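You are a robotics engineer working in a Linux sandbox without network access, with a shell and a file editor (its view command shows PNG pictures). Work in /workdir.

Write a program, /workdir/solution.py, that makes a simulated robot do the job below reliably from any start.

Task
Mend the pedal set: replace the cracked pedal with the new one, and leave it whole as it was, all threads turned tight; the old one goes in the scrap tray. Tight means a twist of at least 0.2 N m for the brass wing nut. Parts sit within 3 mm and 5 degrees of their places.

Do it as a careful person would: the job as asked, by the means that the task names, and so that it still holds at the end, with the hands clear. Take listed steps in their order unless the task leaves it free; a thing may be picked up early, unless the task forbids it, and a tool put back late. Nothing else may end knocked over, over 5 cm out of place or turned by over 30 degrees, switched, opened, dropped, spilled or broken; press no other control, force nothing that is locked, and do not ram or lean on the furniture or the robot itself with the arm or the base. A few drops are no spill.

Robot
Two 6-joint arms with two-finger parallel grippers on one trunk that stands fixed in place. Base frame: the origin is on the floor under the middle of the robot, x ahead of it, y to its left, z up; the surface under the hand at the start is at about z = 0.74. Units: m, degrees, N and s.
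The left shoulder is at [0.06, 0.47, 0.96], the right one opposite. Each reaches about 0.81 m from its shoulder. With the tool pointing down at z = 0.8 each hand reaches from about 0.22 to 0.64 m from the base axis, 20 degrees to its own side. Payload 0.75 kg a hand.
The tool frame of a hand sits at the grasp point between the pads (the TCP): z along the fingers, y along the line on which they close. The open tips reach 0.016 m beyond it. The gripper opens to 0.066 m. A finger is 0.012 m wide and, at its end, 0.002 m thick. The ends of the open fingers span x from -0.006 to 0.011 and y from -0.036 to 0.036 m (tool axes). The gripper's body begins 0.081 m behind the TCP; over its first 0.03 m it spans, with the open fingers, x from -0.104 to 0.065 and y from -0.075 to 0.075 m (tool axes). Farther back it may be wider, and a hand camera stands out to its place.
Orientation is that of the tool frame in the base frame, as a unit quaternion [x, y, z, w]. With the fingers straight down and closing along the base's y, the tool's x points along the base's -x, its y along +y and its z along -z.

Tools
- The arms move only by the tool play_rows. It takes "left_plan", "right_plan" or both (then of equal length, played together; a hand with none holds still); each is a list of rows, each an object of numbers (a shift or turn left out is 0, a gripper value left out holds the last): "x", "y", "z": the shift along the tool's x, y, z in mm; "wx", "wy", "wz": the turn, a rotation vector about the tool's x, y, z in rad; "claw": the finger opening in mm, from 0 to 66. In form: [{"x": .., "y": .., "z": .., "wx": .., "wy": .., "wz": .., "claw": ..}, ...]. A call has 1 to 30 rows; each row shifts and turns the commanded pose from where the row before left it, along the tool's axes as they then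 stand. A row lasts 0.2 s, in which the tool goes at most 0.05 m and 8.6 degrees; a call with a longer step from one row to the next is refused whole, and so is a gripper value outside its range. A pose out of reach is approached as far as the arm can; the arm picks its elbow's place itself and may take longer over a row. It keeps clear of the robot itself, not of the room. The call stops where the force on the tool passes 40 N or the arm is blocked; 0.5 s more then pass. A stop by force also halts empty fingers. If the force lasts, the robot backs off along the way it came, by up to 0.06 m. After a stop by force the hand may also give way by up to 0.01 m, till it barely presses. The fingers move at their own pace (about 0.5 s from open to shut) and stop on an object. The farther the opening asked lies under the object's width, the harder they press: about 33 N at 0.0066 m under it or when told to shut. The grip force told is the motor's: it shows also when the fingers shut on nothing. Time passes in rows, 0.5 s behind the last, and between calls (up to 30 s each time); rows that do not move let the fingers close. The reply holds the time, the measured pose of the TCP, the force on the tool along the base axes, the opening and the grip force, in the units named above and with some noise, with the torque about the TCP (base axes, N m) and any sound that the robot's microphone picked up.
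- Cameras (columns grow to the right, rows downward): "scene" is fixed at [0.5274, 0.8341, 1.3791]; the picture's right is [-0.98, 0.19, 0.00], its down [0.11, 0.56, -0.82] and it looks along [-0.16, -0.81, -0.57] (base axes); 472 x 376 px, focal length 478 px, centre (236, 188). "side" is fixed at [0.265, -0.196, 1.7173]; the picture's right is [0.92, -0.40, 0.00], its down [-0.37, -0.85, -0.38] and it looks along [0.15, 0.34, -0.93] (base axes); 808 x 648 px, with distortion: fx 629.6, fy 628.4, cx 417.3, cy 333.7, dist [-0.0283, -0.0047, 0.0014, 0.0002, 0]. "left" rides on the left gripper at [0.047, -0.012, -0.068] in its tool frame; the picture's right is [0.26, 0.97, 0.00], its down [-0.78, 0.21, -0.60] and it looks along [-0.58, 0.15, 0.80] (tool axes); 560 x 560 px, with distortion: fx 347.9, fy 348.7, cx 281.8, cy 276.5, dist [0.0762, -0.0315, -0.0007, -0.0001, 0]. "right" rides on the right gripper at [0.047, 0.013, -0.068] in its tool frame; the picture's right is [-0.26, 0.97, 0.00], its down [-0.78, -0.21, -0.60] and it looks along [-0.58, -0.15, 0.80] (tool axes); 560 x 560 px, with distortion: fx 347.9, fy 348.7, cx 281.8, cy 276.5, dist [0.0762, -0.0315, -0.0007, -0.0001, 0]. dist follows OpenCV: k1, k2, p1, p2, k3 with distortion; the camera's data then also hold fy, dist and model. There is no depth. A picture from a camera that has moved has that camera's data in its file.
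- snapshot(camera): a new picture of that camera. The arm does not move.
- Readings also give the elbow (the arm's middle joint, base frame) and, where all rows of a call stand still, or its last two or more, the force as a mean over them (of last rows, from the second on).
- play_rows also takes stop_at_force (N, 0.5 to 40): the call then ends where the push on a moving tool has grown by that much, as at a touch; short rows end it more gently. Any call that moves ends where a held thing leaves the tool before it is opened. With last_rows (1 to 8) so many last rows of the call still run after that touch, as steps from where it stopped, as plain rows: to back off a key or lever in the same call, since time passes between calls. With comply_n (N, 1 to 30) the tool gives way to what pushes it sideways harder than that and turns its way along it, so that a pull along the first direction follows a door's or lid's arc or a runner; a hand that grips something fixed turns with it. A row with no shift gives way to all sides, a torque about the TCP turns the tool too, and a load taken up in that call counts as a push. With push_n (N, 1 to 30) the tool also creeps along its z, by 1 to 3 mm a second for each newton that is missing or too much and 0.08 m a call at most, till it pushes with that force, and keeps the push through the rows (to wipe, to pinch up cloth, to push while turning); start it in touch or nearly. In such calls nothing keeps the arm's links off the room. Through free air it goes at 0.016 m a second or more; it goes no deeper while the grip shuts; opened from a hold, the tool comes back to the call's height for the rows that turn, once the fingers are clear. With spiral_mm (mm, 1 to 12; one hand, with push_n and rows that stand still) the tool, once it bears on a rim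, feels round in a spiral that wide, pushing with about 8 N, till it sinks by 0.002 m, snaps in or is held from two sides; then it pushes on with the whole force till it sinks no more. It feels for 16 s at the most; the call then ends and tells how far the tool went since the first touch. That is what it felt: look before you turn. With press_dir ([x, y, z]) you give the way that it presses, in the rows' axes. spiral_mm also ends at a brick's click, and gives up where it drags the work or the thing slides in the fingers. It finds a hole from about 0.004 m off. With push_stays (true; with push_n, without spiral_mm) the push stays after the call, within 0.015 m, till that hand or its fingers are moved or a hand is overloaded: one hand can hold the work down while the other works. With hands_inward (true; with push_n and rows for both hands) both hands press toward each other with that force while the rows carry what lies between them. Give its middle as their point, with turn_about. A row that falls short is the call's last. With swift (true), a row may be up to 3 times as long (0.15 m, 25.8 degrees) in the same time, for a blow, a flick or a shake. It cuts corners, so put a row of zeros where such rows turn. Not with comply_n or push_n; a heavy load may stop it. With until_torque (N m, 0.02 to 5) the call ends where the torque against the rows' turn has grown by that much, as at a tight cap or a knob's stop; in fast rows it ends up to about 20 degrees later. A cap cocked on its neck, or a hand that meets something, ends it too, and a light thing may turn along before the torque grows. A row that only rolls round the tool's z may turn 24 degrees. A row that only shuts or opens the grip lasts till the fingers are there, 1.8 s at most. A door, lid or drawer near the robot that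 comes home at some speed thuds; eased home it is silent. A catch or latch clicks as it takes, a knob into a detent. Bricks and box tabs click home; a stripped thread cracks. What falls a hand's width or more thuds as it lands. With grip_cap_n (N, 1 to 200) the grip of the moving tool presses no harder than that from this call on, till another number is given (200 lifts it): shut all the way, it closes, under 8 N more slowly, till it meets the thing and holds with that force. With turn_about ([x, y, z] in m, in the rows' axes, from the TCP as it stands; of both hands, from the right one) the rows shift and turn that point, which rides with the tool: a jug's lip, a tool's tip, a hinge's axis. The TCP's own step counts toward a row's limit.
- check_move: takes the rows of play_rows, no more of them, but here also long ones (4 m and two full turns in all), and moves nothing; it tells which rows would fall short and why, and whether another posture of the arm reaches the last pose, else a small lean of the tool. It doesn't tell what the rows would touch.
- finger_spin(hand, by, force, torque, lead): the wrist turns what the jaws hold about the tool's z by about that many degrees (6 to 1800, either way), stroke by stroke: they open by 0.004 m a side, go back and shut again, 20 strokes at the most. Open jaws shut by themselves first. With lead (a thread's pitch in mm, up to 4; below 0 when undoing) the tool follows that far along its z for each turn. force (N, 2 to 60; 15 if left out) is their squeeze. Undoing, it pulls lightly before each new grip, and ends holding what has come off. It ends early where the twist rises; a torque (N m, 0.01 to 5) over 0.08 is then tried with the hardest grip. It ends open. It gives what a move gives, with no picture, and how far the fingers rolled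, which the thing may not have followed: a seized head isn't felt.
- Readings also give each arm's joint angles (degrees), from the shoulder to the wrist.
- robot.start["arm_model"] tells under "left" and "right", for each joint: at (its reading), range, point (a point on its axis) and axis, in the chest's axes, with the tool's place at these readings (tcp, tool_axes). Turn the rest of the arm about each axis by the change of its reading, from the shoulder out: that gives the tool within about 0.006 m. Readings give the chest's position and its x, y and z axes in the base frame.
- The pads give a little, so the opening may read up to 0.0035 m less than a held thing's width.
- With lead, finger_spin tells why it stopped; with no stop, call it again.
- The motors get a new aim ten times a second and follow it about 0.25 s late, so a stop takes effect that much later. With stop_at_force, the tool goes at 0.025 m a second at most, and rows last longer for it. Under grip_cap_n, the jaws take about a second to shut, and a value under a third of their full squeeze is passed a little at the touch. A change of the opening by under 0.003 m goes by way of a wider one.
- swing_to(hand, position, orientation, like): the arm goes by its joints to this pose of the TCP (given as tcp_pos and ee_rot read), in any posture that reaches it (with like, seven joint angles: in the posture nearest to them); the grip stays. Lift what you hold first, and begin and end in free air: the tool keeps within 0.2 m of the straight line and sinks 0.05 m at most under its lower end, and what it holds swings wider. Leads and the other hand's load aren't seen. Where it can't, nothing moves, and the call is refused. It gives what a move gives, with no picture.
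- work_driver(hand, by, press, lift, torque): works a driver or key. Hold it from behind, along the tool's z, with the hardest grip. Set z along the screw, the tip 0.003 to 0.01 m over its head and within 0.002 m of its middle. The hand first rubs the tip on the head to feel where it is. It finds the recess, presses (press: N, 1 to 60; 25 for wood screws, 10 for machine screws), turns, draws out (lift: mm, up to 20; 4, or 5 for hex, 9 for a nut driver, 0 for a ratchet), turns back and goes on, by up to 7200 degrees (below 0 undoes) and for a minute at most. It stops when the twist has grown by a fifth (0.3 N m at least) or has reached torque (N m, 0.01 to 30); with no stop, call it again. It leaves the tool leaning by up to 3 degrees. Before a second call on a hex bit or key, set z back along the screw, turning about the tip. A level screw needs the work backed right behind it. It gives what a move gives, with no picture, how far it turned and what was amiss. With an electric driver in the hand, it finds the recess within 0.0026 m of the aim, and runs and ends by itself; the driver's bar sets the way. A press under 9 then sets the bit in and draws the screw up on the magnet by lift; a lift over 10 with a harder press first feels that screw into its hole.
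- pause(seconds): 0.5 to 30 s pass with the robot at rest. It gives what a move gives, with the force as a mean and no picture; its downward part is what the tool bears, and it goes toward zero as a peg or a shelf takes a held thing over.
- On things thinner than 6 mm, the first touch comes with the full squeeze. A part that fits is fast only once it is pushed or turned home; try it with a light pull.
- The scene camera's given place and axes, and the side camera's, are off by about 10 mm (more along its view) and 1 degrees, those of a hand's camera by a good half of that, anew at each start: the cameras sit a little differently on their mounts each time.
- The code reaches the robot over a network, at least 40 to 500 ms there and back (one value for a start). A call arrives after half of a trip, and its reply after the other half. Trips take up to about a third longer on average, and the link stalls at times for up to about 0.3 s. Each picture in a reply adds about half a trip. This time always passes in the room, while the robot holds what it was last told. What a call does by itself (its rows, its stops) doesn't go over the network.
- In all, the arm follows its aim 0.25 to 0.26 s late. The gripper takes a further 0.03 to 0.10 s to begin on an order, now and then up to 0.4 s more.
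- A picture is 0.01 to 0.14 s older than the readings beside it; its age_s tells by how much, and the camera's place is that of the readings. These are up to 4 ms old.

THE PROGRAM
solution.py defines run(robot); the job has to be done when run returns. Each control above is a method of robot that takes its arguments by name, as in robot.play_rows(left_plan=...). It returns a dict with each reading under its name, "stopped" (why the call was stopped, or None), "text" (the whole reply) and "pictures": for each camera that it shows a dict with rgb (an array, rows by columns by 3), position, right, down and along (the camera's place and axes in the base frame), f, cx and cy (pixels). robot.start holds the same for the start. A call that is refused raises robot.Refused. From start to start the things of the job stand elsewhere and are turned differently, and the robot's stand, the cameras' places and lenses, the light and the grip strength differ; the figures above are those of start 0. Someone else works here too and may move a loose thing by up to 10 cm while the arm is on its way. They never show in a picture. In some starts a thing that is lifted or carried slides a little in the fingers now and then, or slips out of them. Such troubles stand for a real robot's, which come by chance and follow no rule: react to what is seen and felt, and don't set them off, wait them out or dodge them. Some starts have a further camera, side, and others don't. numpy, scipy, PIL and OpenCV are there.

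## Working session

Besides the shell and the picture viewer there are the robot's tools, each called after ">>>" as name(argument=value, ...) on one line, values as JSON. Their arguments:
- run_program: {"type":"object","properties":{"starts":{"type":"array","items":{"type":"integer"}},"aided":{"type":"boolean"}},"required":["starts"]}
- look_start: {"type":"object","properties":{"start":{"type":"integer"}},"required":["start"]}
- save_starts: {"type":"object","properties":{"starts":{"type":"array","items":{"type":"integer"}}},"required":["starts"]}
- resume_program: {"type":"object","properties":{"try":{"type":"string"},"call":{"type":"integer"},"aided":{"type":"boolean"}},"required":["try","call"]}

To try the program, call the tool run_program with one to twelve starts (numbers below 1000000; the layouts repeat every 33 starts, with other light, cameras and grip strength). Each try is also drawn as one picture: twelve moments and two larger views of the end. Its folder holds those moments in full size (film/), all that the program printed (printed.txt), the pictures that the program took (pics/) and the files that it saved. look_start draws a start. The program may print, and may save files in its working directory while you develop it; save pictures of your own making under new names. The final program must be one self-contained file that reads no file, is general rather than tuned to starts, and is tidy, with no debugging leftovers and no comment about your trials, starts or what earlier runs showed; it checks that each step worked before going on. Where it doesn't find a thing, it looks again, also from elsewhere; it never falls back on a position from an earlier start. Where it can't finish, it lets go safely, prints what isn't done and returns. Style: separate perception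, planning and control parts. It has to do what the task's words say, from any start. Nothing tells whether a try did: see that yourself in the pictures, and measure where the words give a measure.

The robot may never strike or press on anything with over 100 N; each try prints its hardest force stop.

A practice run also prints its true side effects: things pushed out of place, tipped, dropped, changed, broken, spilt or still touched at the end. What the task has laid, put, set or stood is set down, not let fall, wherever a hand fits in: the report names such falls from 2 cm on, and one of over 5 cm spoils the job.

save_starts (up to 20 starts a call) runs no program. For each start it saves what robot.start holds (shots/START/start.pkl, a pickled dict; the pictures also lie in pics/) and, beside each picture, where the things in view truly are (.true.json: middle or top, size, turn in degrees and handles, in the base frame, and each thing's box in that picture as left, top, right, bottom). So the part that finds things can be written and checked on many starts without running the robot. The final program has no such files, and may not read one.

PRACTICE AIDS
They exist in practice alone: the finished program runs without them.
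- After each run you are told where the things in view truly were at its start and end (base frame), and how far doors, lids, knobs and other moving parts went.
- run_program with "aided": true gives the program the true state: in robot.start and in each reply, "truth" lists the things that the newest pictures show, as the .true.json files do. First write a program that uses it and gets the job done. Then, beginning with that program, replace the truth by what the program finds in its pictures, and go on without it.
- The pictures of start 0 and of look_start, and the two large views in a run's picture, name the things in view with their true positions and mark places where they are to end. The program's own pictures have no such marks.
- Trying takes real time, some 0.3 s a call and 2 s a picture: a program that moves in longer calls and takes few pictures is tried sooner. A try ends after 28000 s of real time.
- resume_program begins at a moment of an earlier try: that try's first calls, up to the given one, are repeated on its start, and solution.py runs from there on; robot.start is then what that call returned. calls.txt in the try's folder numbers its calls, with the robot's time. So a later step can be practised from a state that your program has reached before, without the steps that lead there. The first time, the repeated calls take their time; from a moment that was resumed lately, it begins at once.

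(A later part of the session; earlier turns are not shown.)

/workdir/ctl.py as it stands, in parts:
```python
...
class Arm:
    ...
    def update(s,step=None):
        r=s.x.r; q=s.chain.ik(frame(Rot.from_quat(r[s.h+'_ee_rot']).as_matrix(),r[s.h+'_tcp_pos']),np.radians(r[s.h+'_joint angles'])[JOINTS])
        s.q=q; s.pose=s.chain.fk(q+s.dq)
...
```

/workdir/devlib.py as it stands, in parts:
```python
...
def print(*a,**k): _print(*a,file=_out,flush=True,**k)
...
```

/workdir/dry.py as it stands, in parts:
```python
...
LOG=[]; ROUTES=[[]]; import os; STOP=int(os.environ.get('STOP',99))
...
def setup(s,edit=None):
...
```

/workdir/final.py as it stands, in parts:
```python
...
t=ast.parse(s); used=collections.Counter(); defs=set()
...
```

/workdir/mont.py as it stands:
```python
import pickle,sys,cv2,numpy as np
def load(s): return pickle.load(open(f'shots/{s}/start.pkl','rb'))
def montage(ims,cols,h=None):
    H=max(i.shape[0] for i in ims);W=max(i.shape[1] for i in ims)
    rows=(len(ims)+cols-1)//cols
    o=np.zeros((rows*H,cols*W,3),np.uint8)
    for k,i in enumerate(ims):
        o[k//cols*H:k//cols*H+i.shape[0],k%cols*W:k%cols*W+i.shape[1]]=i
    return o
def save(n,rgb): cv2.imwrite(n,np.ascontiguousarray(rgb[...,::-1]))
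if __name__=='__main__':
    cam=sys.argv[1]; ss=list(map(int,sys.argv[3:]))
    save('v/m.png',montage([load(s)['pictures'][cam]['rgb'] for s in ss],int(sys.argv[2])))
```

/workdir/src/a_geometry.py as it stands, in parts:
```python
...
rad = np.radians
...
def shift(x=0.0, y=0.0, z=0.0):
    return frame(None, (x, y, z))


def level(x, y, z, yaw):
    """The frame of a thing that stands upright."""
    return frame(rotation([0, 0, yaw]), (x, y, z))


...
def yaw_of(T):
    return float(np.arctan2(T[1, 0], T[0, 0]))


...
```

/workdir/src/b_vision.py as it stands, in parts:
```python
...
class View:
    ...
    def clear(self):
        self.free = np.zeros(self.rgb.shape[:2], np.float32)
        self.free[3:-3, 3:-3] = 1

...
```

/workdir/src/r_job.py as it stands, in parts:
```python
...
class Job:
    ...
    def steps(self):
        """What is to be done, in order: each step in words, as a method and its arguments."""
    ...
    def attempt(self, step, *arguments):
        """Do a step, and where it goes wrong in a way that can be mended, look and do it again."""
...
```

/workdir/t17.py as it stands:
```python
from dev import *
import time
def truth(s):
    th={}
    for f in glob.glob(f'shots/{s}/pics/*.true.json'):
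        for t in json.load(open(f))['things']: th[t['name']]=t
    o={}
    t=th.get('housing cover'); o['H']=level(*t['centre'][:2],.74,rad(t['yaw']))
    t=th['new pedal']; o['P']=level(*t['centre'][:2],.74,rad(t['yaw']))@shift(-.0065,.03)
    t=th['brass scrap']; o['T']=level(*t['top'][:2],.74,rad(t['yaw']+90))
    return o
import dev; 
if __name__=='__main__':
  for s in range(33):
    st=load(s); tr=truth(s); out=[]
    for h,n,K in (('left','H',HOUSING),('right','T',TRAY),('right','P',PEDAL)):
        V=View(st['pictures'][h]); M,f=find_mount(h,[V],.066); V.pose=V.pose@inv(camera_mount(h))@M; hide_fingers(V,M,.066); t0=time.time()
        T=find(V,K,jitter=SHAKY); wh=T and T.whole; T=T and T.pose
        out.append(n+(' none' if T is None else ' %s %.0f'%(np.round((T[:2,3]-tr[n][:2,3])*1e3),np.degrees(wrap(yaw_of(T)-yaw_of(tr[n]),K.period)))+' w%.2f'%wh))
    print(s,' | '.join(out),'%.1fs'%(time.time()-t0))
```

View /workdir/v/a77.png

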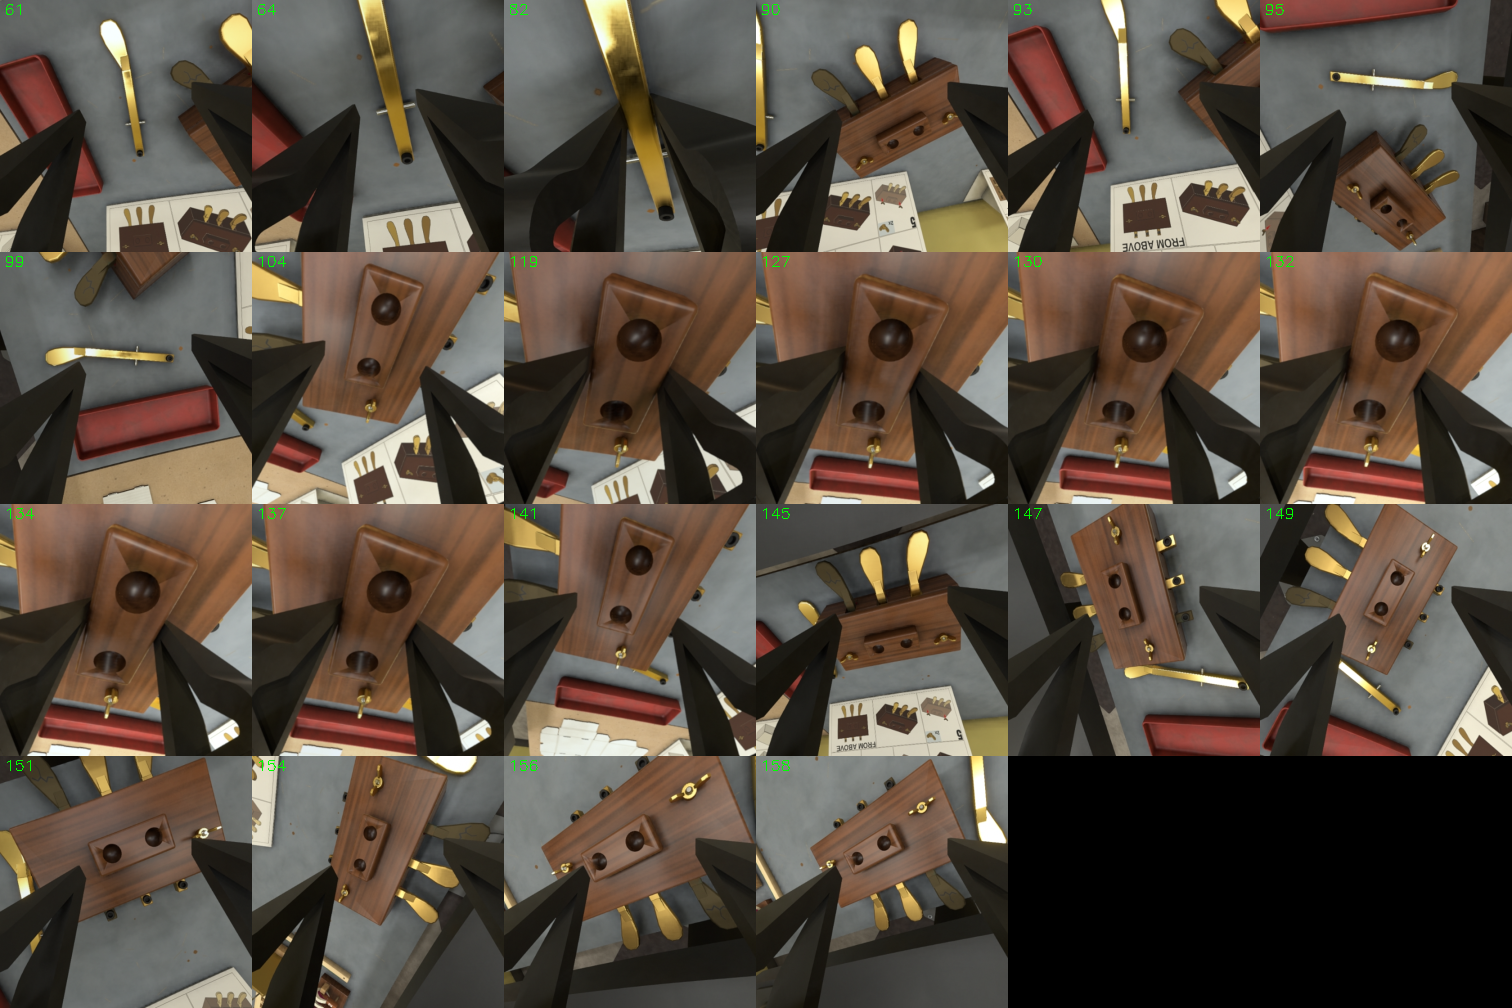

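View /workdir/v/a81.png

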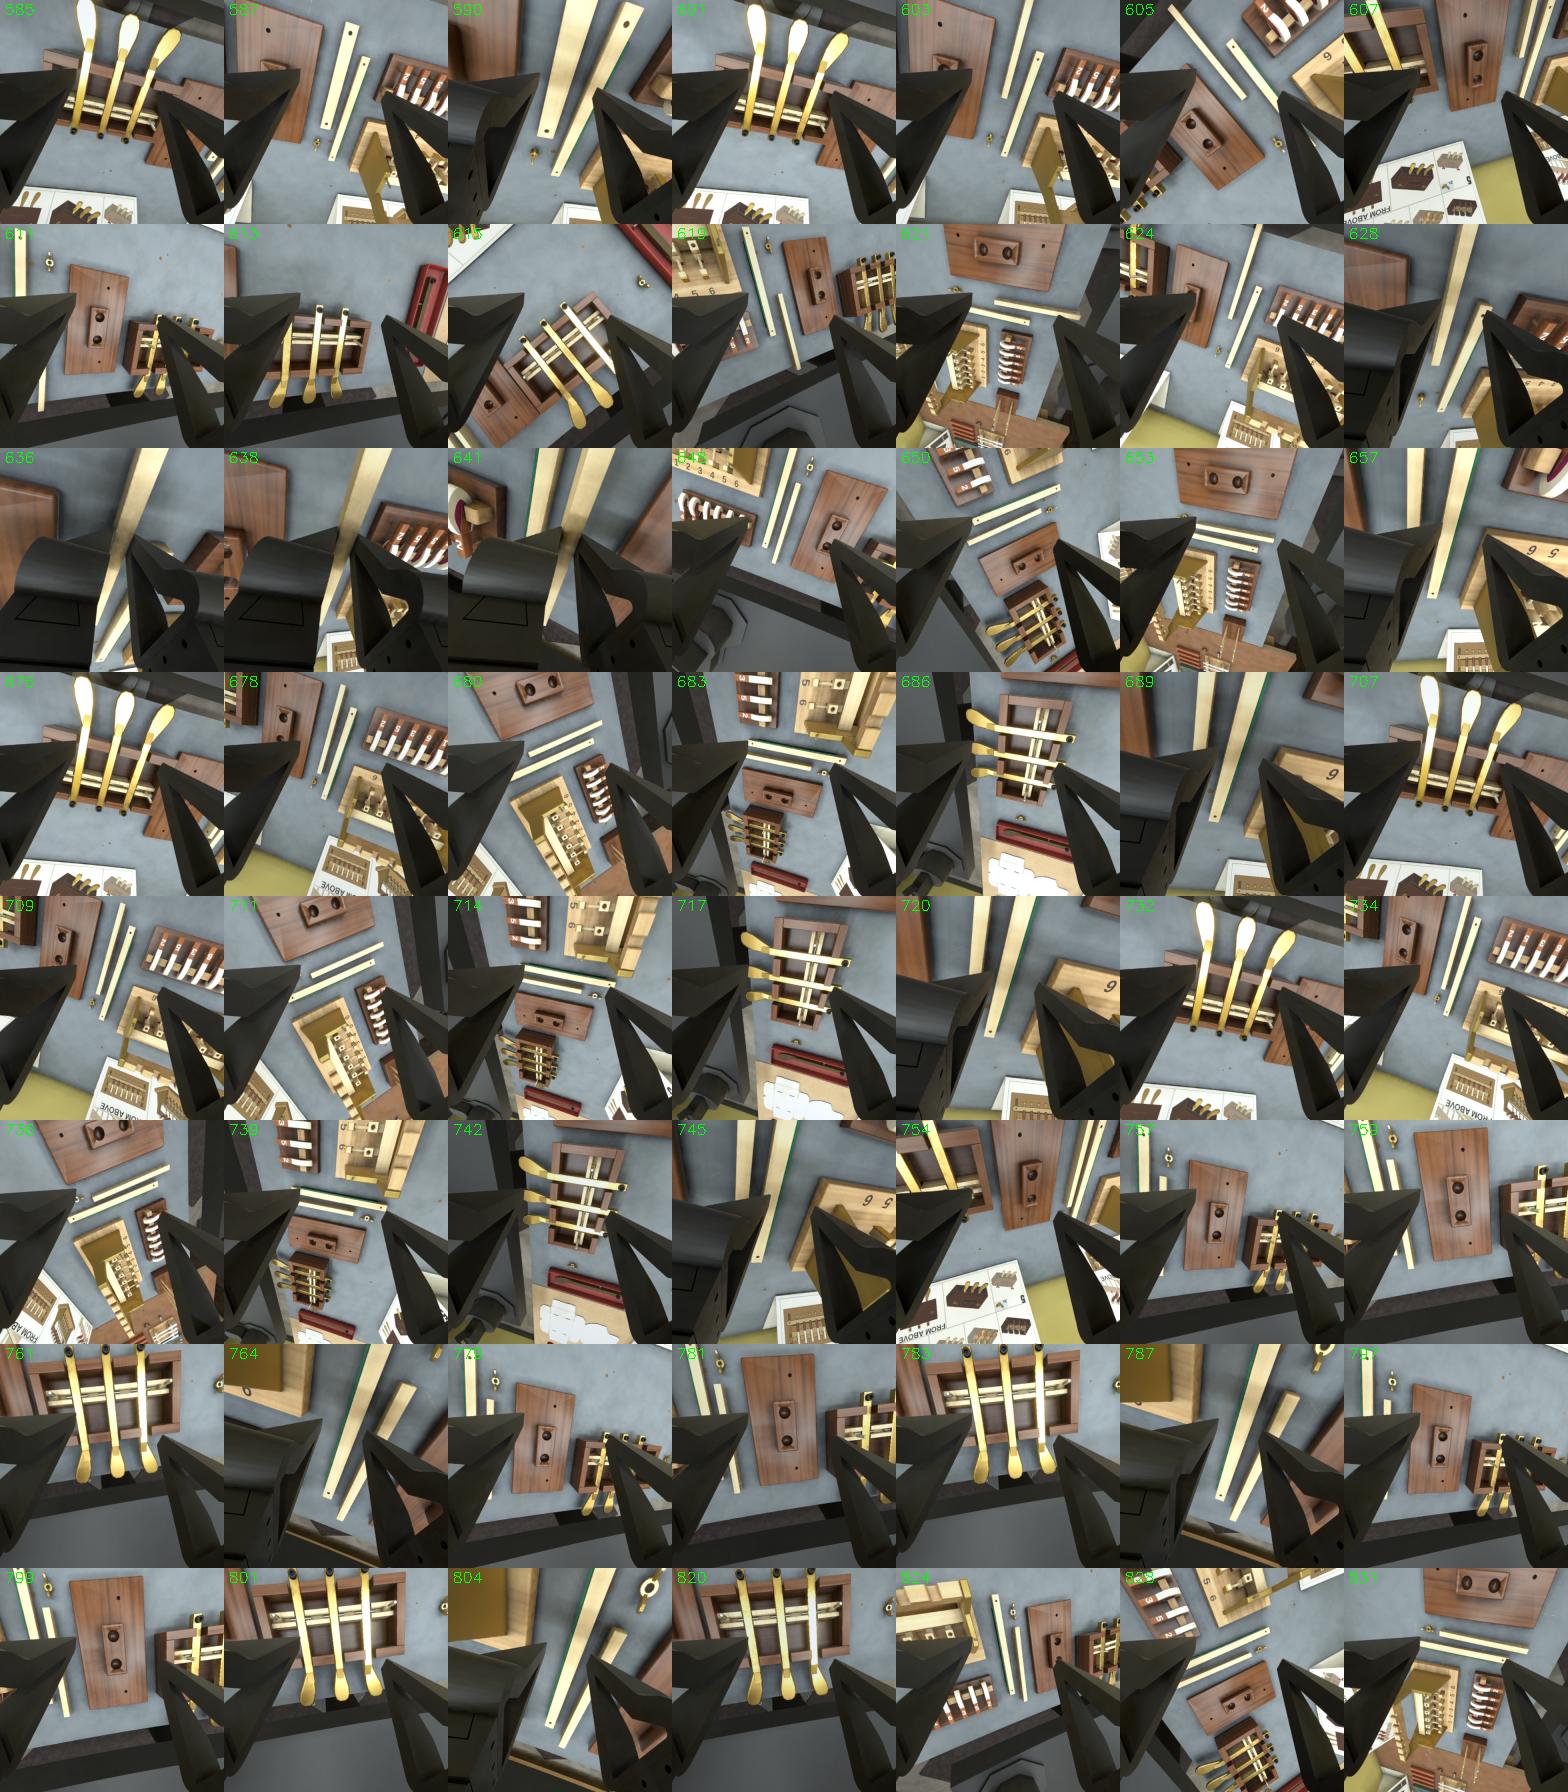

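```bash
cd /workdir && sed -n 36,260p src/h_planning.py
```

```text
        p, solids = apply(inv(pose), points), np.asarray(shape.solids)
        near = ((solids[:, 0] < p.max(0) + least) & (solids[:, 1] > p.min(0) - least)).all(1)
        outside = np.maximum(solids[near, 0] - p[:, None], p[:, None] - solids[near, 1]).clip(0)
        least = np.linalg.norm(outside, axis=2).min(initial=least)
    return least


def overhang(T):
    """How far the hand reaches over the back of the zone, where an instruction card leans."""
    points = apply(T, hand_points(OPEN))
    return max(0.0, (points[:, 0] - 0.62 - 0.36 * (points[:, 2] - BENCH)).max())


def viewpoints(arm, target, distances, pitches, leans):
    """Tool poses in free air from which the camera has the target above the fingertips."""
    for yaw, distance, pitch, lean in product(range(-180, 180, 20), distances, pitches, leans):
        R = downward([0, 0, 0], rad(yaw), rad(pitch))[:3, :3] @ rotation([rad(lean), 0, 0])
        T = frame(R, target - R @ apply(arm.mount, distance * unit([0, -0.2, 1])))
        if (arm.chain.stretch(T) < -0.012 and T[0, 3] > 0.2 and not overhang(T)
                and apply(T, hand_points(OPEN))[:, 2].min() > CLEAR_HEIGHT):
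            yield T


def overviews(arm, points, distance):
    """Viewpoints that show the points well, the best first, each from another side."""
    def cost(T):
        uv = arm.lens.pixels(apply(inv(T @ arm.mount), points))
        sight = points.mean(0) - apply(T, arm.mount[:3, 3])
        turn = norm(rotvec(T[:3, :3].T @ now[:3, :3]))
        return (-4 * sample(arm.lens.free, uv).mean() + unit(sight)[2] + 2 * norm(sight)
                + 0.15 * turn)

    now, given = arm.pose, []
    choices = viewpoints(arm, points.mean(0), (distance, 1.25 * distance), (-12, 0, 12, 24, 34),
                         (-15, 0, 15))
    for T in sorted(choices, key=cost):
        if all(abs(wrap(yaw_of(T) - yaw)) > rad(50) for yaw in given) and arm.margin(T) > 0.01:
            given.append(yaw_of(T))
            yield T


def calibration_views(arm, target, count):
    """The viewpoints that tell most about the joints' offsets, in a handy order."""
    def knowledge(T):
        _, J = arm.chain.forward(arm.solve(T), True)
        turn = J[3:]
        move = J[:3] + np.cross(turn.T, target - T[:3, 3]).T
        J = np.c_[np.r_[move, turn], np.eye(6)[:, [0, 1, 5]]]
        J /= np.repeat([0.0006, 0.003], 3)[:, None]
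        return J.T @ J

    choices = list(viewpoints(arm, target, (0.24, 0.3), (0, 14, 26), (-16, 0, 16)))
    choices = [T for T in choices[::max(1, len(choices) // 90)] if arm.margin(T) > 0.012]
    gains = [knowledge(T) for T in choices]
    known, picked = np.diag(np.r_[OFFSET_SPREAD, 1, 1, 1] ** -2.0), []
    while gains and len(picked) < count:
        k = int(np.argmax([np.linalg.slogdet(known + gain)[1] for gain in gains]))
        known = known + gains.pop(k)
        picked.append(choices.pop(k))
    picked.sort(key=lambda T: arm.solve(T)[5])
    return picked if arm.joints[5] < 0 else picked[::-1]


def grips(kind, pitches=(0,), leans=(0,), alongs=(0.0,), flip_cost=0.0):
    """Ways to hold a thing, each with its cost: the tool's pose in the thing's frame."""
    pads = shift(z=FINGER_TIP - 0.004)
    lowest = apply(kind.grip, hand_points(kind.opening))[:, 2].min()
    for flip, pitch, lean, along in product((0, 1), pitches, leans, alongs):
        turn = Rotation.from_euler("ZYX", [180 * flip, pitch, lean], degrees=True).as_matrix()
        grip = kind.grip @ shift(along) @ pads @ frame(turn) @ inv(pads)
        sunk = lowest - apply(grip, hand_points(kind.opening))[:, 2].min()
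        yield (flip * flip_cost + (abs(pitch) + 3 * abs(lean)) / 15 + abs(along) / 0.05,
               raised(grip, max(0.0, sunk - 0.0005)))


def nut_grips(sense, pitches=(0,)):
    """The grips on the hub's flats that suit turning it on or off."""
    return [(cost, level(0, 0, 0, -sense * FLATS) @ grip) for cost, grip in grips(NUT, pitches)]


def grip_works(arm, kind, T, things, clearance=0.004):
    if max(arm.chain.stretch(T), arm.chain.stretch(raised(T, HOVER))) > -0.005:
        return False
    return (lowest_of_body(T) > BENCH + 0.012
            and all(norm(untwist(inv(T) @ other) * np.repeat([1, 0.05], 3)) > 0.012
                    for other in arm.blocked)
            and gap_to(apply(T, hand_points(kind.opening)), things) > clearance
            and arm.margin(T) > 0.005)


def choose_grip(arm, kind, choices, stations, clearance=0.004):
    """The cheapest grip that works at each station (a pose, the things round it), with its cost."""
    best = (np.inf, None)
    for cost, grip in sorted(choices, key=lambda choice: choice[0]):
        if cost < best[0] and all(grip_works(arm, kind, pose @ grip, things, clearance)
                                  for pose, things in stations):
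            rolls = np.array([arm.solve(pose @ grip)[5] for pose, _ in stations])
            cost += (0.3 * abs(np.diff(rolls)).sum() + 0.05 * abs(rolls[0] - arm.joints[5])
                     + 60 * max(overhang(pose @ grip) for pose, _ in stations))
            best = min(best, (cost, grip), key=lambda choice: choice[0])
    return best


def places(bench, arm, kind, things, source, yaws, least=0.011):
    """Poses on the bench with room for a thing and in easy reach, the best first."""
    room, found = bench.room(things), []
    half = int(np.linalg.norm(kind.shape.corners[..., :2], axis=2).max() / bench.CELL) + 2
    for yaw in yaws:
        turned = level(0, 0, 0, yaw)
        mask = fill_hulls(np.zeros((2 * half + 1,) * 2, np.uint8),
                          apply(turned, kind.shape.corners)[..., :2] / bench.CELL + half)
        gap = cv2.erode(room, mask, borderValue=0)[::2, ::2]
        spots, gap = bench.grid[::2, ::2][gap > least], gap[gap > least]
        held_at = spots + apply(turned, kind.grip[:3, 3])
        reach = np.linalg.norm((held_at - arm.chain.shoulder)[:, :2], axis=1)
        cost = (3 * np.maximum(reach - EASY_REACH, 0) + 8 * np.maximum(0.025 - gap, 0)
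                + np.linalg.norm(spots[:, :2] - source[:2, 3], axis=1)
                + 0.02 * abs(wrap(yaw - yaw_of(source))))
        found += [(c, *spot, yaw) for c, spot in zip(cost, spots)]
    found = np.array(sorted(found)).reshape(-1, 5)[:, 1:]
    while len(found):
        yield level(*found[0])
        found = found[abs(found - found[0]).max(1) > 0.01]


def plan_spots(scene, arms, names, things, fingers, clearance):
    """For each of the parts a spot to wait on and the grip to bring it there, or None.

    `fingers` holds the points where a hand will be at work; the spots keep clear of them.
    """
    if not names:
        return {}
    name, tried = names[0], []
    arm, kind, source = arms[HAND_FOR[name]], KINDS[name], scene.pose(name)
    uses = [nut_grips(OFF), nut_grips(ON)] if kind is NUT else [list(grips(kind))]
    for spot in islice(places(scene.bench, arm, kind, things, source, SQUARE_YAWS), 400):
        if (any(norm((spot - other)[:2, 3]) < 0.02 for other in tried)
                or any(gap_to(points, [(kind.shape, spot)]) < 0.008 for points in fingers)):
            continue
        found = [choose_grip(arm, kind, choices, [(source, []), (spot, things)], clearance)[1]
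                 for choices in uses]
        if all(grip is not None for grip in found):
            more = [apply(spot @ grip, hand_points(kind.opening)) for grip in found]
            rest = plan_spots(scene, arms, names[1:], things + [(kind.shape, spot)], fingers + more,
                              clearance)
            if rest is not None:
                return {name: (spot, found[0]), **rest}
            tried.append(spot)
            if len(tried) == 2 * len(names):
                break
    return None


def curve(start, goal, bends=(0, 0, 0)):
    """Poses close together from start to goal; `bends` make x, y or the turn come early or late."""
    move = np.r_[(goal - start)[:2, 3], wrap(yaw_of(goal) - yaw_of(start))]
    t = np.linspace(0, 1, int(max(norm(move[:2]) / 0.02, abs(move[2]) / rad(4))) + 2)[:, None]
    return [level(*(start[:2, 3] + [x, y]), BENCH, yaw_of(start) + turn)
            for x, y, turn in (t + np.array(bends) * t * (1 - t)) * move]


def gaps_along(bench, room, shape, route):
    return np.array([room[bench.footprint([(shape, pose)]) > 0].min(initial=1.0) for pose in route])


def best_route(bench, start, goal, things, low=()):
    """A roomy way to slide the housing, and the least gap along it.

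    The housing turns easily only while it slides, and stops where it should only at the end of
    an even sweep: so the turn is spread over the way, which ends with a straight run-in.
    Its pedals may pass over the `low` things.
    """
    def gaps(route):
        return np.min([gaps_along(bench, *layer, route) for layer in layers], 0)

    def cost(route):
        steps = np.array([untwist(inv(a) @ b) for a, b in zip(route, route[1:])])
        lengths = np.linalg.norm(steps[:, :2], axis=1)
        lack = np.maximum(0.03 - gaps(route), 0)
        return (1e4 * (lack ** 2).max() + 1e4 * (lack ** 2).mean() + 8 * lengths.sum()
                + 0.1 * (abs(steps[:, 5]) / (lengths + 0.002)).max())

    layers = [(bench.room(things, edge=False), HOUSING.shape)]
    if low:
        layers.append((bench.distance_from(low), foot_shape()))
    nearest = min(start[0, 3], goal[0, 3]) - 0.001
    corners = [shift(*way) @ goal for way in circle(RUN_IN, 8) if goal[0, 3] + way[0] > nearest]
    route = min((curve(start, corner, bends) + curve(corner, goal)[1:] for corner in corners
                 for bends in product((0, -1, 1), (0, -1, 1), (0, -0.6, 0.6))), key=cost)
    return route, gaps(route).min()


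def work_pose(scene, right):
    """Where the housing is in reach of both hands, with room for a pedal beside the tray."""
    tray_edge = apply(scene.poses["tray"], TRAY.shape.corners)[..., 1].max()
    pose = level(max(0.355, scene.bench.front + HALF_WIDTH + 0.015),
                 np.clip(tray_edge + 0.225, 0.025, 0.095), BENCH, -np.pi / 2)
    while max(right.chain.stretch(raised(pose @ scene.seat(name) @ KINDS[name].grip, HOVER))
              for name in ("right nut", "new pedal")) > -0.013 and pose[1, 3] > -0.02:
        pose = shift(y=-0.002) @ pose
    return pose


def plan_lift(scene, arms, name, first, suits):
    """Hand, grip and goal for lifting a part to a place that `suits`, or None.

    The places in `first` are tried before all others.
    """
    kind, pose, things = KINDS[name], scene.poses[name], scene.things(name)
    obstacles = things + scene.bench.clutter()
    yaws = rad([-90, 90, -80, 100, -100, 80]) if kind is PEDAL else SQUARE_YAWS
    pitches = range(-30, 31, 10)
    alongs = (0, -0.012, 0.012, -0.025, -0.035 if kind is PEDAL else 0.025)
    ways = nut_grips(ON, pitches) if kind is NUT else list(grips(kind, pitches, alongs=alongs))
    for clearance, hand in product((0.004, 0.001), sorted(arms, key=lambda h: h != HAND_FOR[name])):
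        arm = arms[hand]
        choices = [(cost, grip) for cost, grip in ways
                   if grip_works(arm, kind, pose @ grip, obstacles, clearance)]
        goals = places(scene.bench, arms[HAND_FOR[name]], kind, things, pose, yaws)
        for goal in [*first, *islice(goals, 200)] if choices else ():
            _, grip = choose_grip(arm, kind, choices, [(pose, []), (goal, obstacles)])
            if grip is not None and suits(goal):
                return hand, grip, goal
    return None
```

```bash
cd /workdir && sed -n 260,360p src/h_planning.py; grep -n "def bar_shape" -A14 src/c_models.py; grep -n "def lies_flat" -A6 src/*.py | cut -d- -f3-; sed -n 1,60p dry3.py; grep -n "^EASY_REACH\|^RUN_IN\|^ZONE\|HOVER *=\|HOVER, " src/*.py | head
```

```text
def nut_pinch(pose, turn, pitch):
    """The tool's pose for taking a nut however it lies: by its wing tips, or across its hub."""
    middle = apply(pose, [0, 0, 0.0148 if turn % 180 else 0.005])
    ground = max(apply(pose, NUT.shape.points)[:, 2].min(), BENCH)
    T = downward([0, 0, 0], yaw_of(pose) + rad(turn), rad(pitch))
    low, high = sorted(apply(T, FINGER_EDGES[0] * [1, 0, 1]), key=lambda corner: corner[2])
    pad = low + (high - low) * max(0.18, 0.5 - abs(pitch) / 60)
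    depth = max(ground - 0.0005, middle[2] - 0.004 - 0.02 * abs(pose[2, 0]))
    return shift(*(middle - pad)[:2], depth - low[2]) @ T


def plan_righting(scene, arms, name):
    """Hand, hold, grip and goal that stand a fallen nut up, or else lay it where that can be done.

    The hand can lean farthest when it sets the nut down on an end of the closed housing.
    """
    def works(arm, hold, T, clearance):
        return (not overhang(T) and grip_works(arm, hold, T, obstacles, clearance)
                and arm.margin(raised(T, 0.11)) > 0.005)

    def handy(arm, goal):
        pinches = (nut_pinch(goal, turn, pitch) for turn in (90, -90) for pitch in (-35, 35))
        return any(T[:2, 2] @ goal[:2, 2] < 0.05 and works(arm, WINGS, T, 0.008) for T in pinches)

    pose, things = scene.poses[name], scene.things(name)
    obstacles, plans = things + scene.bench.clutter(), []
    pitches, steep = (0, -12, 12, -24, 24, -35, 35), (-50, 50, -64, 64)
    for hand, turn, pitch in product(arms, (0, 90, 180, -90), pitches):
        hold, T = WINGS if turn % 180 else NUT, nut_pinch(pose, turn, pitch)
        if works(arms[hand], hold, raised(T, 0.004), 0.002):
            for end in pitches + steep if hold is WINGS else [pitch]:
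                lying = downward([0, 0, 0], 0, rad(end)) @ inv(T) @ pose
                tilt = tilt_of(lying)
                cost = (max(tilt, rad(12)) + 0.2 * (end in steep) if tilt < rad(34)
                        else 1 + abs(tilt - min(tilt_of(pose), rad(125))) + (hold is NUT))
                cost += 0.1 * rad(abs(pitch) + abs(end)) + 0.05 * (hand != HAND_FOR[name])
                if tilt < rad(34) or end not in steep:
                    plans.append((cost, hand, hold, inv(pose) @ T, end, lying))
    for _, hand, hold, grip, end, lying in sorted(plans, key=lambda plan: plan[0])[:30]:
        arm, tips = arms[hand], apply(lying @ grip, FINGER_EDGES[0] * [1, 0, 1])
        lowest = np.r_[apply(lying, NUT.shape.points), tips][:, 2].min()
        lying = shift(*-lying[:2, 3], -lowest) @ lying
        spots = ([scene.place(name) @ shift(0, -0.042)] if end in steep else
                 islice(places(scene.bench, arm, NUT, things, pose, [0.0], 0.035), 0, 300, 6))
        for spot, yaw in product(spots, rad(np.arange(0, 360, 10 if end in steep else 30))):
            goal = spot @ level(0, 0, 0, yaw) @ lying
            if (works(arm, WINGS, goal @ grip, 0.005 if end in steep else 0.008)
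                    and (tilt_of(goal) < rad(34) or handy(arm, goal))):
                return hand, hold, grip, goal
    return None


def plan_toppling(scene, arms, name):
    """Hand, hold, grip and goal that set a long part down aslant, so that it falls off its side."""
    kind, pose, things = KINDS[name], scene.poses[name], scene.things(name)
    obstacles, hold = things + scene.bench.clutter(), replace(kind, width=0.012, opening=0.034)
    side = max((-1, 1), key=lambda side: (pose @ rolled(kind, side * np.pi / 2))[2, 2])
    ways = [(cost, rolled(kind, side * np.pi / 2) @ grip) for cost, grip in
            grips(hold, range(-30, 31, 10), (0, -12, 12), (0, -0.012, -0.025, -0.04, 0.06))]
    for hand in sorted(arms, key=lambda hand: hand != HAND_FOR[name]):
        arm = arms[hand]
        choices = [way for way in ways if grip_works(arm, hold, pose @ way[1], obstacles, 0.002)]
        spots = places(scene.bench, arm, kind, things, pose, SQUARE_YAWS)
        for spot in islice(spots, 300) if choices else ():
            goal = spot @ rolled(kind, -side * rad(57))
            goal = raised(goal, BENCH - apply(goal, kind.shape.points)[:, 2].min())
            _, grip = choose_grip(arm, hold, choices, [(pose, []), (goal, obstacles)])
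            if grip is not None:
                return hand, hold, grip, goal
    return None


def plan_slide(scene, arms, name):
    """Hand, grip and route that slide a part to where its own hand can lift it, or None."""
    def trouble(T):
        far = np.linalg.norm(apply(T, wrists) - chain.shoulder, axis=1).min() - chain.span
        cell = (apply(T, kind.grip[:3, 3])[:2] - bench.corner) / bench.CELL
        cramped = 0.05 - sample(room, cell[::-1])
        return max(far, -0.04) + max(cramped, 0)

    bench, kind, pose, things = scene.bench, KINDS[name], scene.poses[name], scene.things(name)
    chain = arms[HAND_FOR[name]].chain
    wrists = [apply(raised(grip, HOVER), [0, 0, -chain.hand_length])
              for _, grip in grips(kind, (-20, 0, 20))]
    room, plans = bench.room(things, edge=False), []
    least = min(0.012, *gaps_along(bench, room, kind.shape, [pose]))
    steps = np.arange(-0.14, 0.141, 0.02)
    goals = [shift(x, y) @ pose @ level(0, 0, 0, rad(turn))
             for x, y, turn in product(steps, steps, (0, -20, 20, -40, 40))]
    goals = [(trouble(T) + 0.1 * norm(untwist(inv(pose) @ T) * [1, 1, 0, 0, 0, 0.2]), T)
             for T in goals if trouble(T) < trouble(pose) - 0.008
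             and apply(T, kind.shape.corners)[..., 0].min() > bench.corner[0]]
    goals = [(cost, curve(pose, T)) for cost, T in sorted(goals, key=lambda goal: goal[0])]
    goals = [goal for goal in goals if gaps_along(bench, room, kind.shape, goal[1]).min() >= least]
    choices = sorted(grips(kind, range(-30, 31, 10), (0, -12, 12, -22, 22), kind.alongs),
                     key=lambda choice: choice[0])
    for hand, arm in arms.items():
        usable = (choice for choice in choices if grip_works(arm, kind, pose @ choice[1], things))
        for grip_cost, grip in islice(usable, 12):
112:def bar_shape():
113-    shape = Shape()
114-    shape.box([-0.106, -0.012, 0], [0.106, 0.012, 0.012], bevel=0.0003, contrast=-BRIGHTER,
115-              step=0.004)
116-    for x in (-STUD_X, STUD_X):
117-        shape.ring([x, 0, 0.012], 0.0033, 12, hole=True, crease=True, contrast=-BRIGHTER)
118-    return shape
119-
120-
121-def cover_shape(contrast=ANY):
122-    top, handle = COVER_TOP - RIM_TOP, HANDLE_TOP - RIM_TOP
123-    shape = Shape()
124-    shape.box([-HALF_LENGTH, -HALF_WIDTH, 0], [HALF_LENGTH, HALF_WIDTH, top], "tb",
125-              VARNISH, bevel=0.0025, contrast=contrast, step=0.006)
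126-    shape.box([-0.0462, -0.021, top], [0.0462, 0.021, handle], "")
src/d_finding.py:16:def lies_flat(pose):
    return pose[2, 3] < BENCH + 0.003 and tilt_of(pose) < rad(10)


def apart(A, B):
    """How far two poses of a thing differ over the bench, a hand's width from its middle."""
    ends = [[-0.09, 0, 0], [0.09, 0, 0]]
from dry import *
import dry,os
TR={s:truth(s) for s in range(33)}
def make(seed):
    r=np.random.default_rng(seed); B=BenchMap(0)
    if seed==0: return 18,{'new pedal':level(.589,.055,.74,rad(-78))@shift(-.0065,.03)}
    while True:
        s=int(r.integers(33)); t=TR[s]; a=r.uniform(0,6.283); P={'tray':t['T'],'housing':t['H'],'new pedal':shift(*(r.uniform(.05,.1)*np.array([np.cos(a),np.sin(a)])))@t['P']@level(0,0,0,rad(r.uniform(-15,15)))}
        pts=apply(P['new pedal'],PEDAL.shape.corners).reshape(-1,3)
        if pts[:,0].min()<{8:.3,31:.2}.get(s,t['T'][0,3]-.225)+.005 or pts[:,0].max()>.725: continue
        th=lambda n:[(KINDS[n].shape,P[n])]
        if min(B.distance_from(th(m))[B.footprint(th('new pedal'))>0].min(initial=1) for m in('housing','tray'))>.005: return s,P
if __name__=='__main__':
    ims=[]; S=range(*map(int,sys.argv[1].split(':'))) if ':' in sys.argv[1] else list(map(int,sys.argv[1:])); dev.DEBUG=len(S)==1
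    for seed in S:
        s,Q=make(seed); LOG.clear(); t0=time.time(); J=setup(s,lambda P:P.update(Q)); J.p0=Q['new pedal']; k=0; ROUTES.append([])
        sl=Hands.slide; Hands.slide=lambda self,arm,name,g,r,w=.004,sl=sl:(ROUTES.append(r) if name=='housing' else 0,LOG.append('slide %s %s'%(arm.hand,name)),sl(self,arm,name,g,r))
        try:
            for k,(w,f,*a) in enumerate(J.steps()[:3]): J.attempt(f,*a)
        except Exception as e:
            LOG.append('STUCK %d %r'%(k,e))
            if J.home is not None: picture(J,ims); cv2.putText(ims[-1],str(seed),(3,14),0,.5,(255,0,0),2); save(os.environ.get('OUT','v/dry3.png'),montage(ims,5))
        Hands.slide=sl; T=Q['new pedal']
        print(seed,s,'%.0fs'%(time.time()-t0),[l for l in LOG if l!='slide left housing'][:5],'%.3f %.3f %.0f'%(*T[:2,3],np.degrees(yaw_of(T))),flush=True)
src/d_finding.py:6:ZONE = np.array([[0.255, -0.46], [0.66, 0.50]])
src/h_planning.py:5:HOVER = 0.055
src/h_planning.py:7:EASY_REACH = 0.47
src/h_planning.py:8:RUN_IN = 0.045
```

```bash
cd /workdir && python3 - <<'EOF'
import cv2,numpy as np
from mont import montage,save
d='runs/046_start81/pics/'
ims=[]
for n in (590,603,628,641,648,657):
    im=cv2.imread(d+'%03d_left.png'%n)[...,::-1]; im=cv2.resize(im,None,fx=.85,fy=.85,interpolation=cv2.INTER_AREA).copy(); cv2.putText(im,str(n),(4,14),0,.5,(0,255,0),1); ims.append(im)
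save('v/m.png',montage(ims,3))
EOF
grep -n "stop\|Stop" runs/046_start81/calls.txt | head
```

```text
(no output)
```

View /workdir/v/m.png

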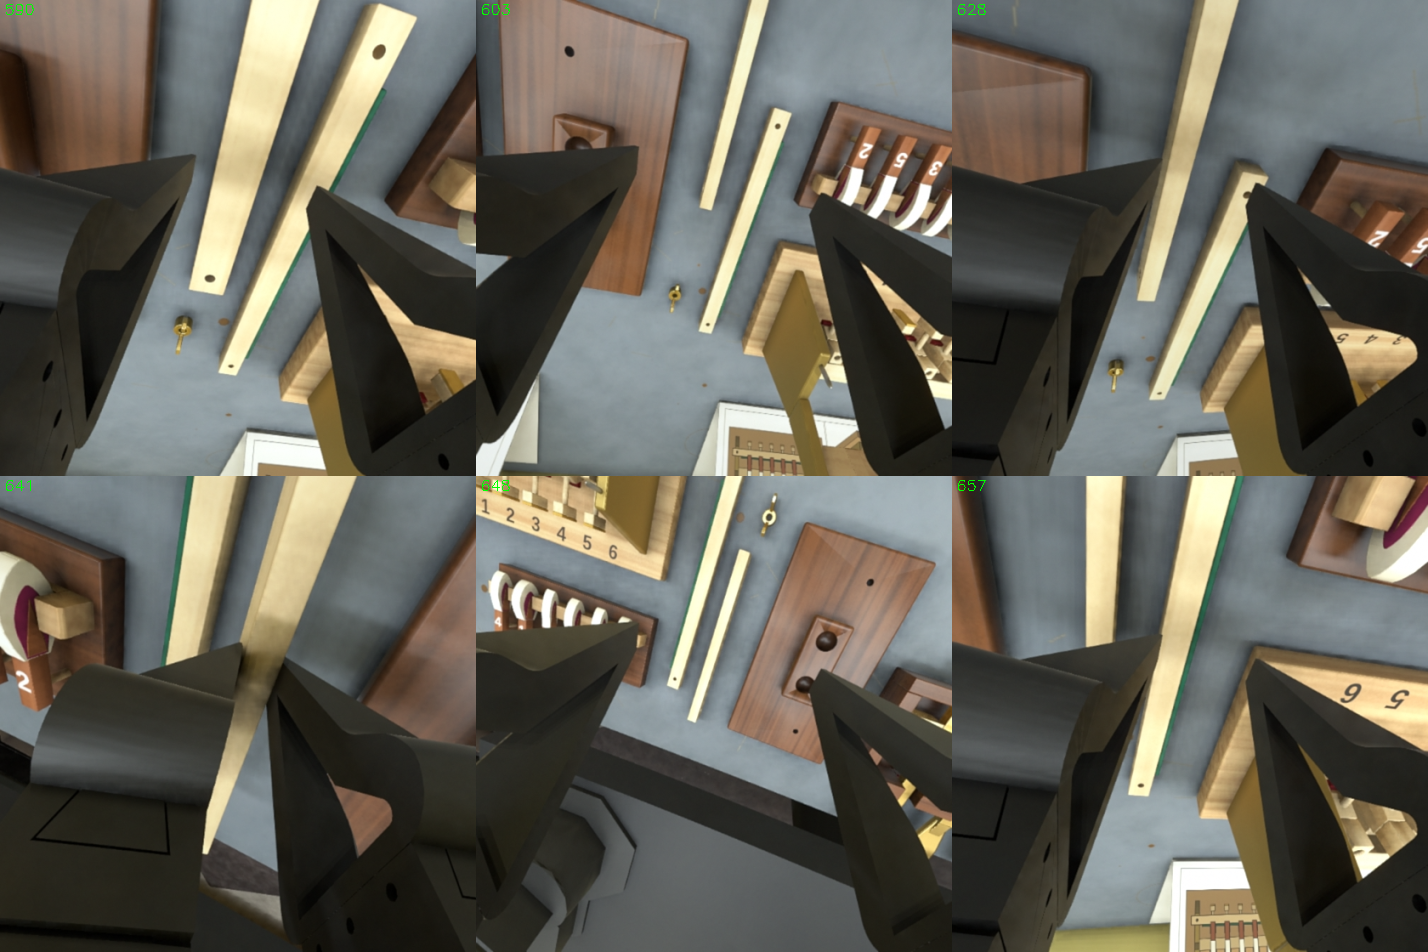

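```bash
cd /workdir && cat dry.py | head -70; cat > t64.py <<'EOF'
from dry import *
import dry
s=11; t=truth(s)
for P in (t['P'],level(.381,-.160,.74,rad(-104))@shift(-.0065,.03)):
    LOG.clear(); t0=time.time(); J=setup(s,lambda Q:Q.update({'new pedal':P})); print(P[:2,3],np.degrees(yaw_of(P)))
    dev.DEBUG=1
    try:
        for k,(w,f,*a) in enumerate(J.steps()[:3]): J.attempt(f,*a)
    except Exception as e: print('STUCK',repr(e))
    print(LOG,time.time()-t0)
EOF
timeout 200 python3 t64.py 2>&1 | tail -30 | cut -c1-200
```

```text
import sys,time
from t17 import *
import dev
class Fake:
    def __init__(s,st): s.start=st
LOG=[]; ROUTES=[[]]; import os; STOP=int(os.environ.get('STOP',99))
def follow(self,way,lead=1.0,**o):
    for q in way:
        lim=self.chain.limits
        if (q<lim[:,0]).any() or (q>lim[:,1]).any(): LOG.append('LIMIT %s'%np.degrees(q).round())
        if abs(q-self.joints).max()>rad(30): LOG.append('JUMP %s %s'%(np.degrees(self.joints).round(),np.degrees(q).round()))
        self.joints=q
Arm.follow=follow
def claw(s,w): s.load=None; s.width=max(w,s.exp)
Arm.claw=claw
Arm.roll=lambda s,a,**o:s.follow([s.joints+np.eye(6)[5]*a*s.chain.roll_sense*k/8 for k in range(1,9)])
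Arm.relax=lambda s:None
def play(s,rows,**o):
    s.n=getattr(s,'n',0)+1; s.stopped=None; s.torque=np.array([0,0,.1 if o else .9]); s.roll(sum(r.get('wz',0) for r in rows))
    if o and s.n%16>11: s.stopped='t'
Arm.play=play
def look(self,arm,T=None):
    if T is not None: arm.travel(T)
Hands.look=look
def still(self,arm,name): arm.exp=KINDS[name].width; return True
Arm.exp=0
Hands.still_there=still
dev.aim=lambda h,a:None
Hands.agree=lambda s,n,b:s.seek(s.use('left'),n)
Hands.map_bench=lambda s:None
Arm.look=lambda s:None
dev.find_dragged=lambda v,k,e:e
dev.held_elsewhere=lambda *a:False
dev.is_below=lambda *a:True
dev.in_bearing=lambda *a:True
dev.dull_slots=lambda *a:[]
def setup(s,edit=None):
    st=load(s); tr=truth(s); J=Job(Fake(st)); P=dict(housing=tr['H'],tray=tr['T']); P['new pedal']=tr['P']
    if edit: edit(P)
    J.scene.bench=BenchMap({8:.3,31:.2}.get(s,tr['T'][0,3]-.225))
    g=J.scene.bench.grid; ty=round((tr['T'][1,3]+.002)/.05)*.05-.002 if s not in(8,31) else -.302; tx=tr['T'][0,3]
    card=max(.63,max(apply(P[n],KINDS[n].shape.corners)[...,0].max() for n in ('housing','new pedal'))+.02)
    J.scene.bench.bare=(g[...,1]>ty-.095)&(g[...,1]<ty+.74)&~((abs(g[...,1]-ty-.696)<.014)&(abs(g[...,0]-tx)<.13))&(g[...,0]<card)
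    def seek(self,arm,name):
        T=self.scene.poses.setdefault(name,P.get(name)); n=len(list(islice(overviews(arm,apply(T,KINDS[name].shape.corners).reshape(-1,3),.29),2)))
        if n<2: LOG.append('FEW VIEWS %s %d'%(name,n))
        return T
    def calibrate(self,arm,name):
        V=calibration_views(arm,apply(self.seek(arm,name),[0,0,.04]),6); 
        if len(V)<6: LOG.append('CAL %d'%len(V))
        for T in V: arm.travel(T)
        return []
    Hands.seek=seek; Hands.spot=lambda s,a,n:seek(s,a,n) is not None; Hands.calibrate=calibrate; dev.right_way_round=lambda v,h:h; dev.tarnished_slot=lambda v,h:.06
    return J
def picture(J,ims):
    b=J.scene.bench; im=np.dstack([b.bare*120+60]*3).astype(np.uint8)
    im[b.footprint([(HOUSING.shape,T) for T in ROUTES[-1]])>0]=(120,120,200); im[b.footprint([(HOUSING.shape,J.home)])>0]=(150,150,220); im[b.footprint([(PEDAL.shape,J.p0)])>0]=(150,220,220)
    for (n,T),c in zip(J.scene.poses.items(),[(130,70,30),(200,30,30),(255,220,0),(255,0,255),(0,0,255),(170,100,50),(255,255,200),(0,90,0)]): im[b.footprint([(KINDS[n].shape,T)])>0]=c
    im=cv2.resize(np.ascontiguousarray(im[::-1,::-1]),None,fx=1.25,fy=1.25,interpolation=cv2.INTER_NEAREST); ims.append(np.pad(im,((2,2),(2,2),(0,0))))
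if __name__=='__main__':
    ims=[]; S=list(map(int,sys.argv[1:])) or range(33); dev.DEBUG=len(S)==1
    for s in S:
        LOG.clear(); t0=time.time(); J=setup(s); J.p0=truth(s)['P']
        sl=Hands.slide; Hands.slide=lambda self,arm,name,g,r,w=.004,sl=sl:(ROUTES.append(r) if name=='housing' else 0,LOG.append('slide %s %s'%(arm.hand,name)),sl(self,arm,name,g,r))
        try:
            for k,(w,f,*a) in enumerate(J.steps()):
                J.attempt(f,*a)
                if k==7: picture(J,ims)
                if k==STOP: break
        except Stuck as e: LOG.append('STUCK %s'%e)
[ 0.414 -0.141] -95.0
 front 0.20199999999999999 work [355.  25.]
 lift right [0.    0.    0.    0.    0.    3.142] [ 0.431 -0.164] -90.0
  reach new pedal [ 0. -0.  0. -0. -0.  0.]
STUCK AttributeError("'Arm' object has no attribute 'force'")
[] 5.965173244476318
[ 0.412 -0.161] -104.0
 front 0.20199999999999999 work [355.  25.]
 route gap 0.024 12 left
  reach housing [ 0.001 -0.     0.    -0.    -0.    -0.   ]
  slid housing [-0. -0. -0.  0. -0.  0.] [-0.6  0.9 -0.4] 0.0418 0.0
 housing off [-0. -0.  0.  0.  0.  0.]
 spots 0.011 [('cover', array([0.399, 0.244]), 0), ('bar', array([0.575, 0.244]), -90), ('left nut', array([0.375, 0.348]), 0), ('right nut', array([ 0.343, -0.196]), -90)]
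[] 10.029897212982178
```

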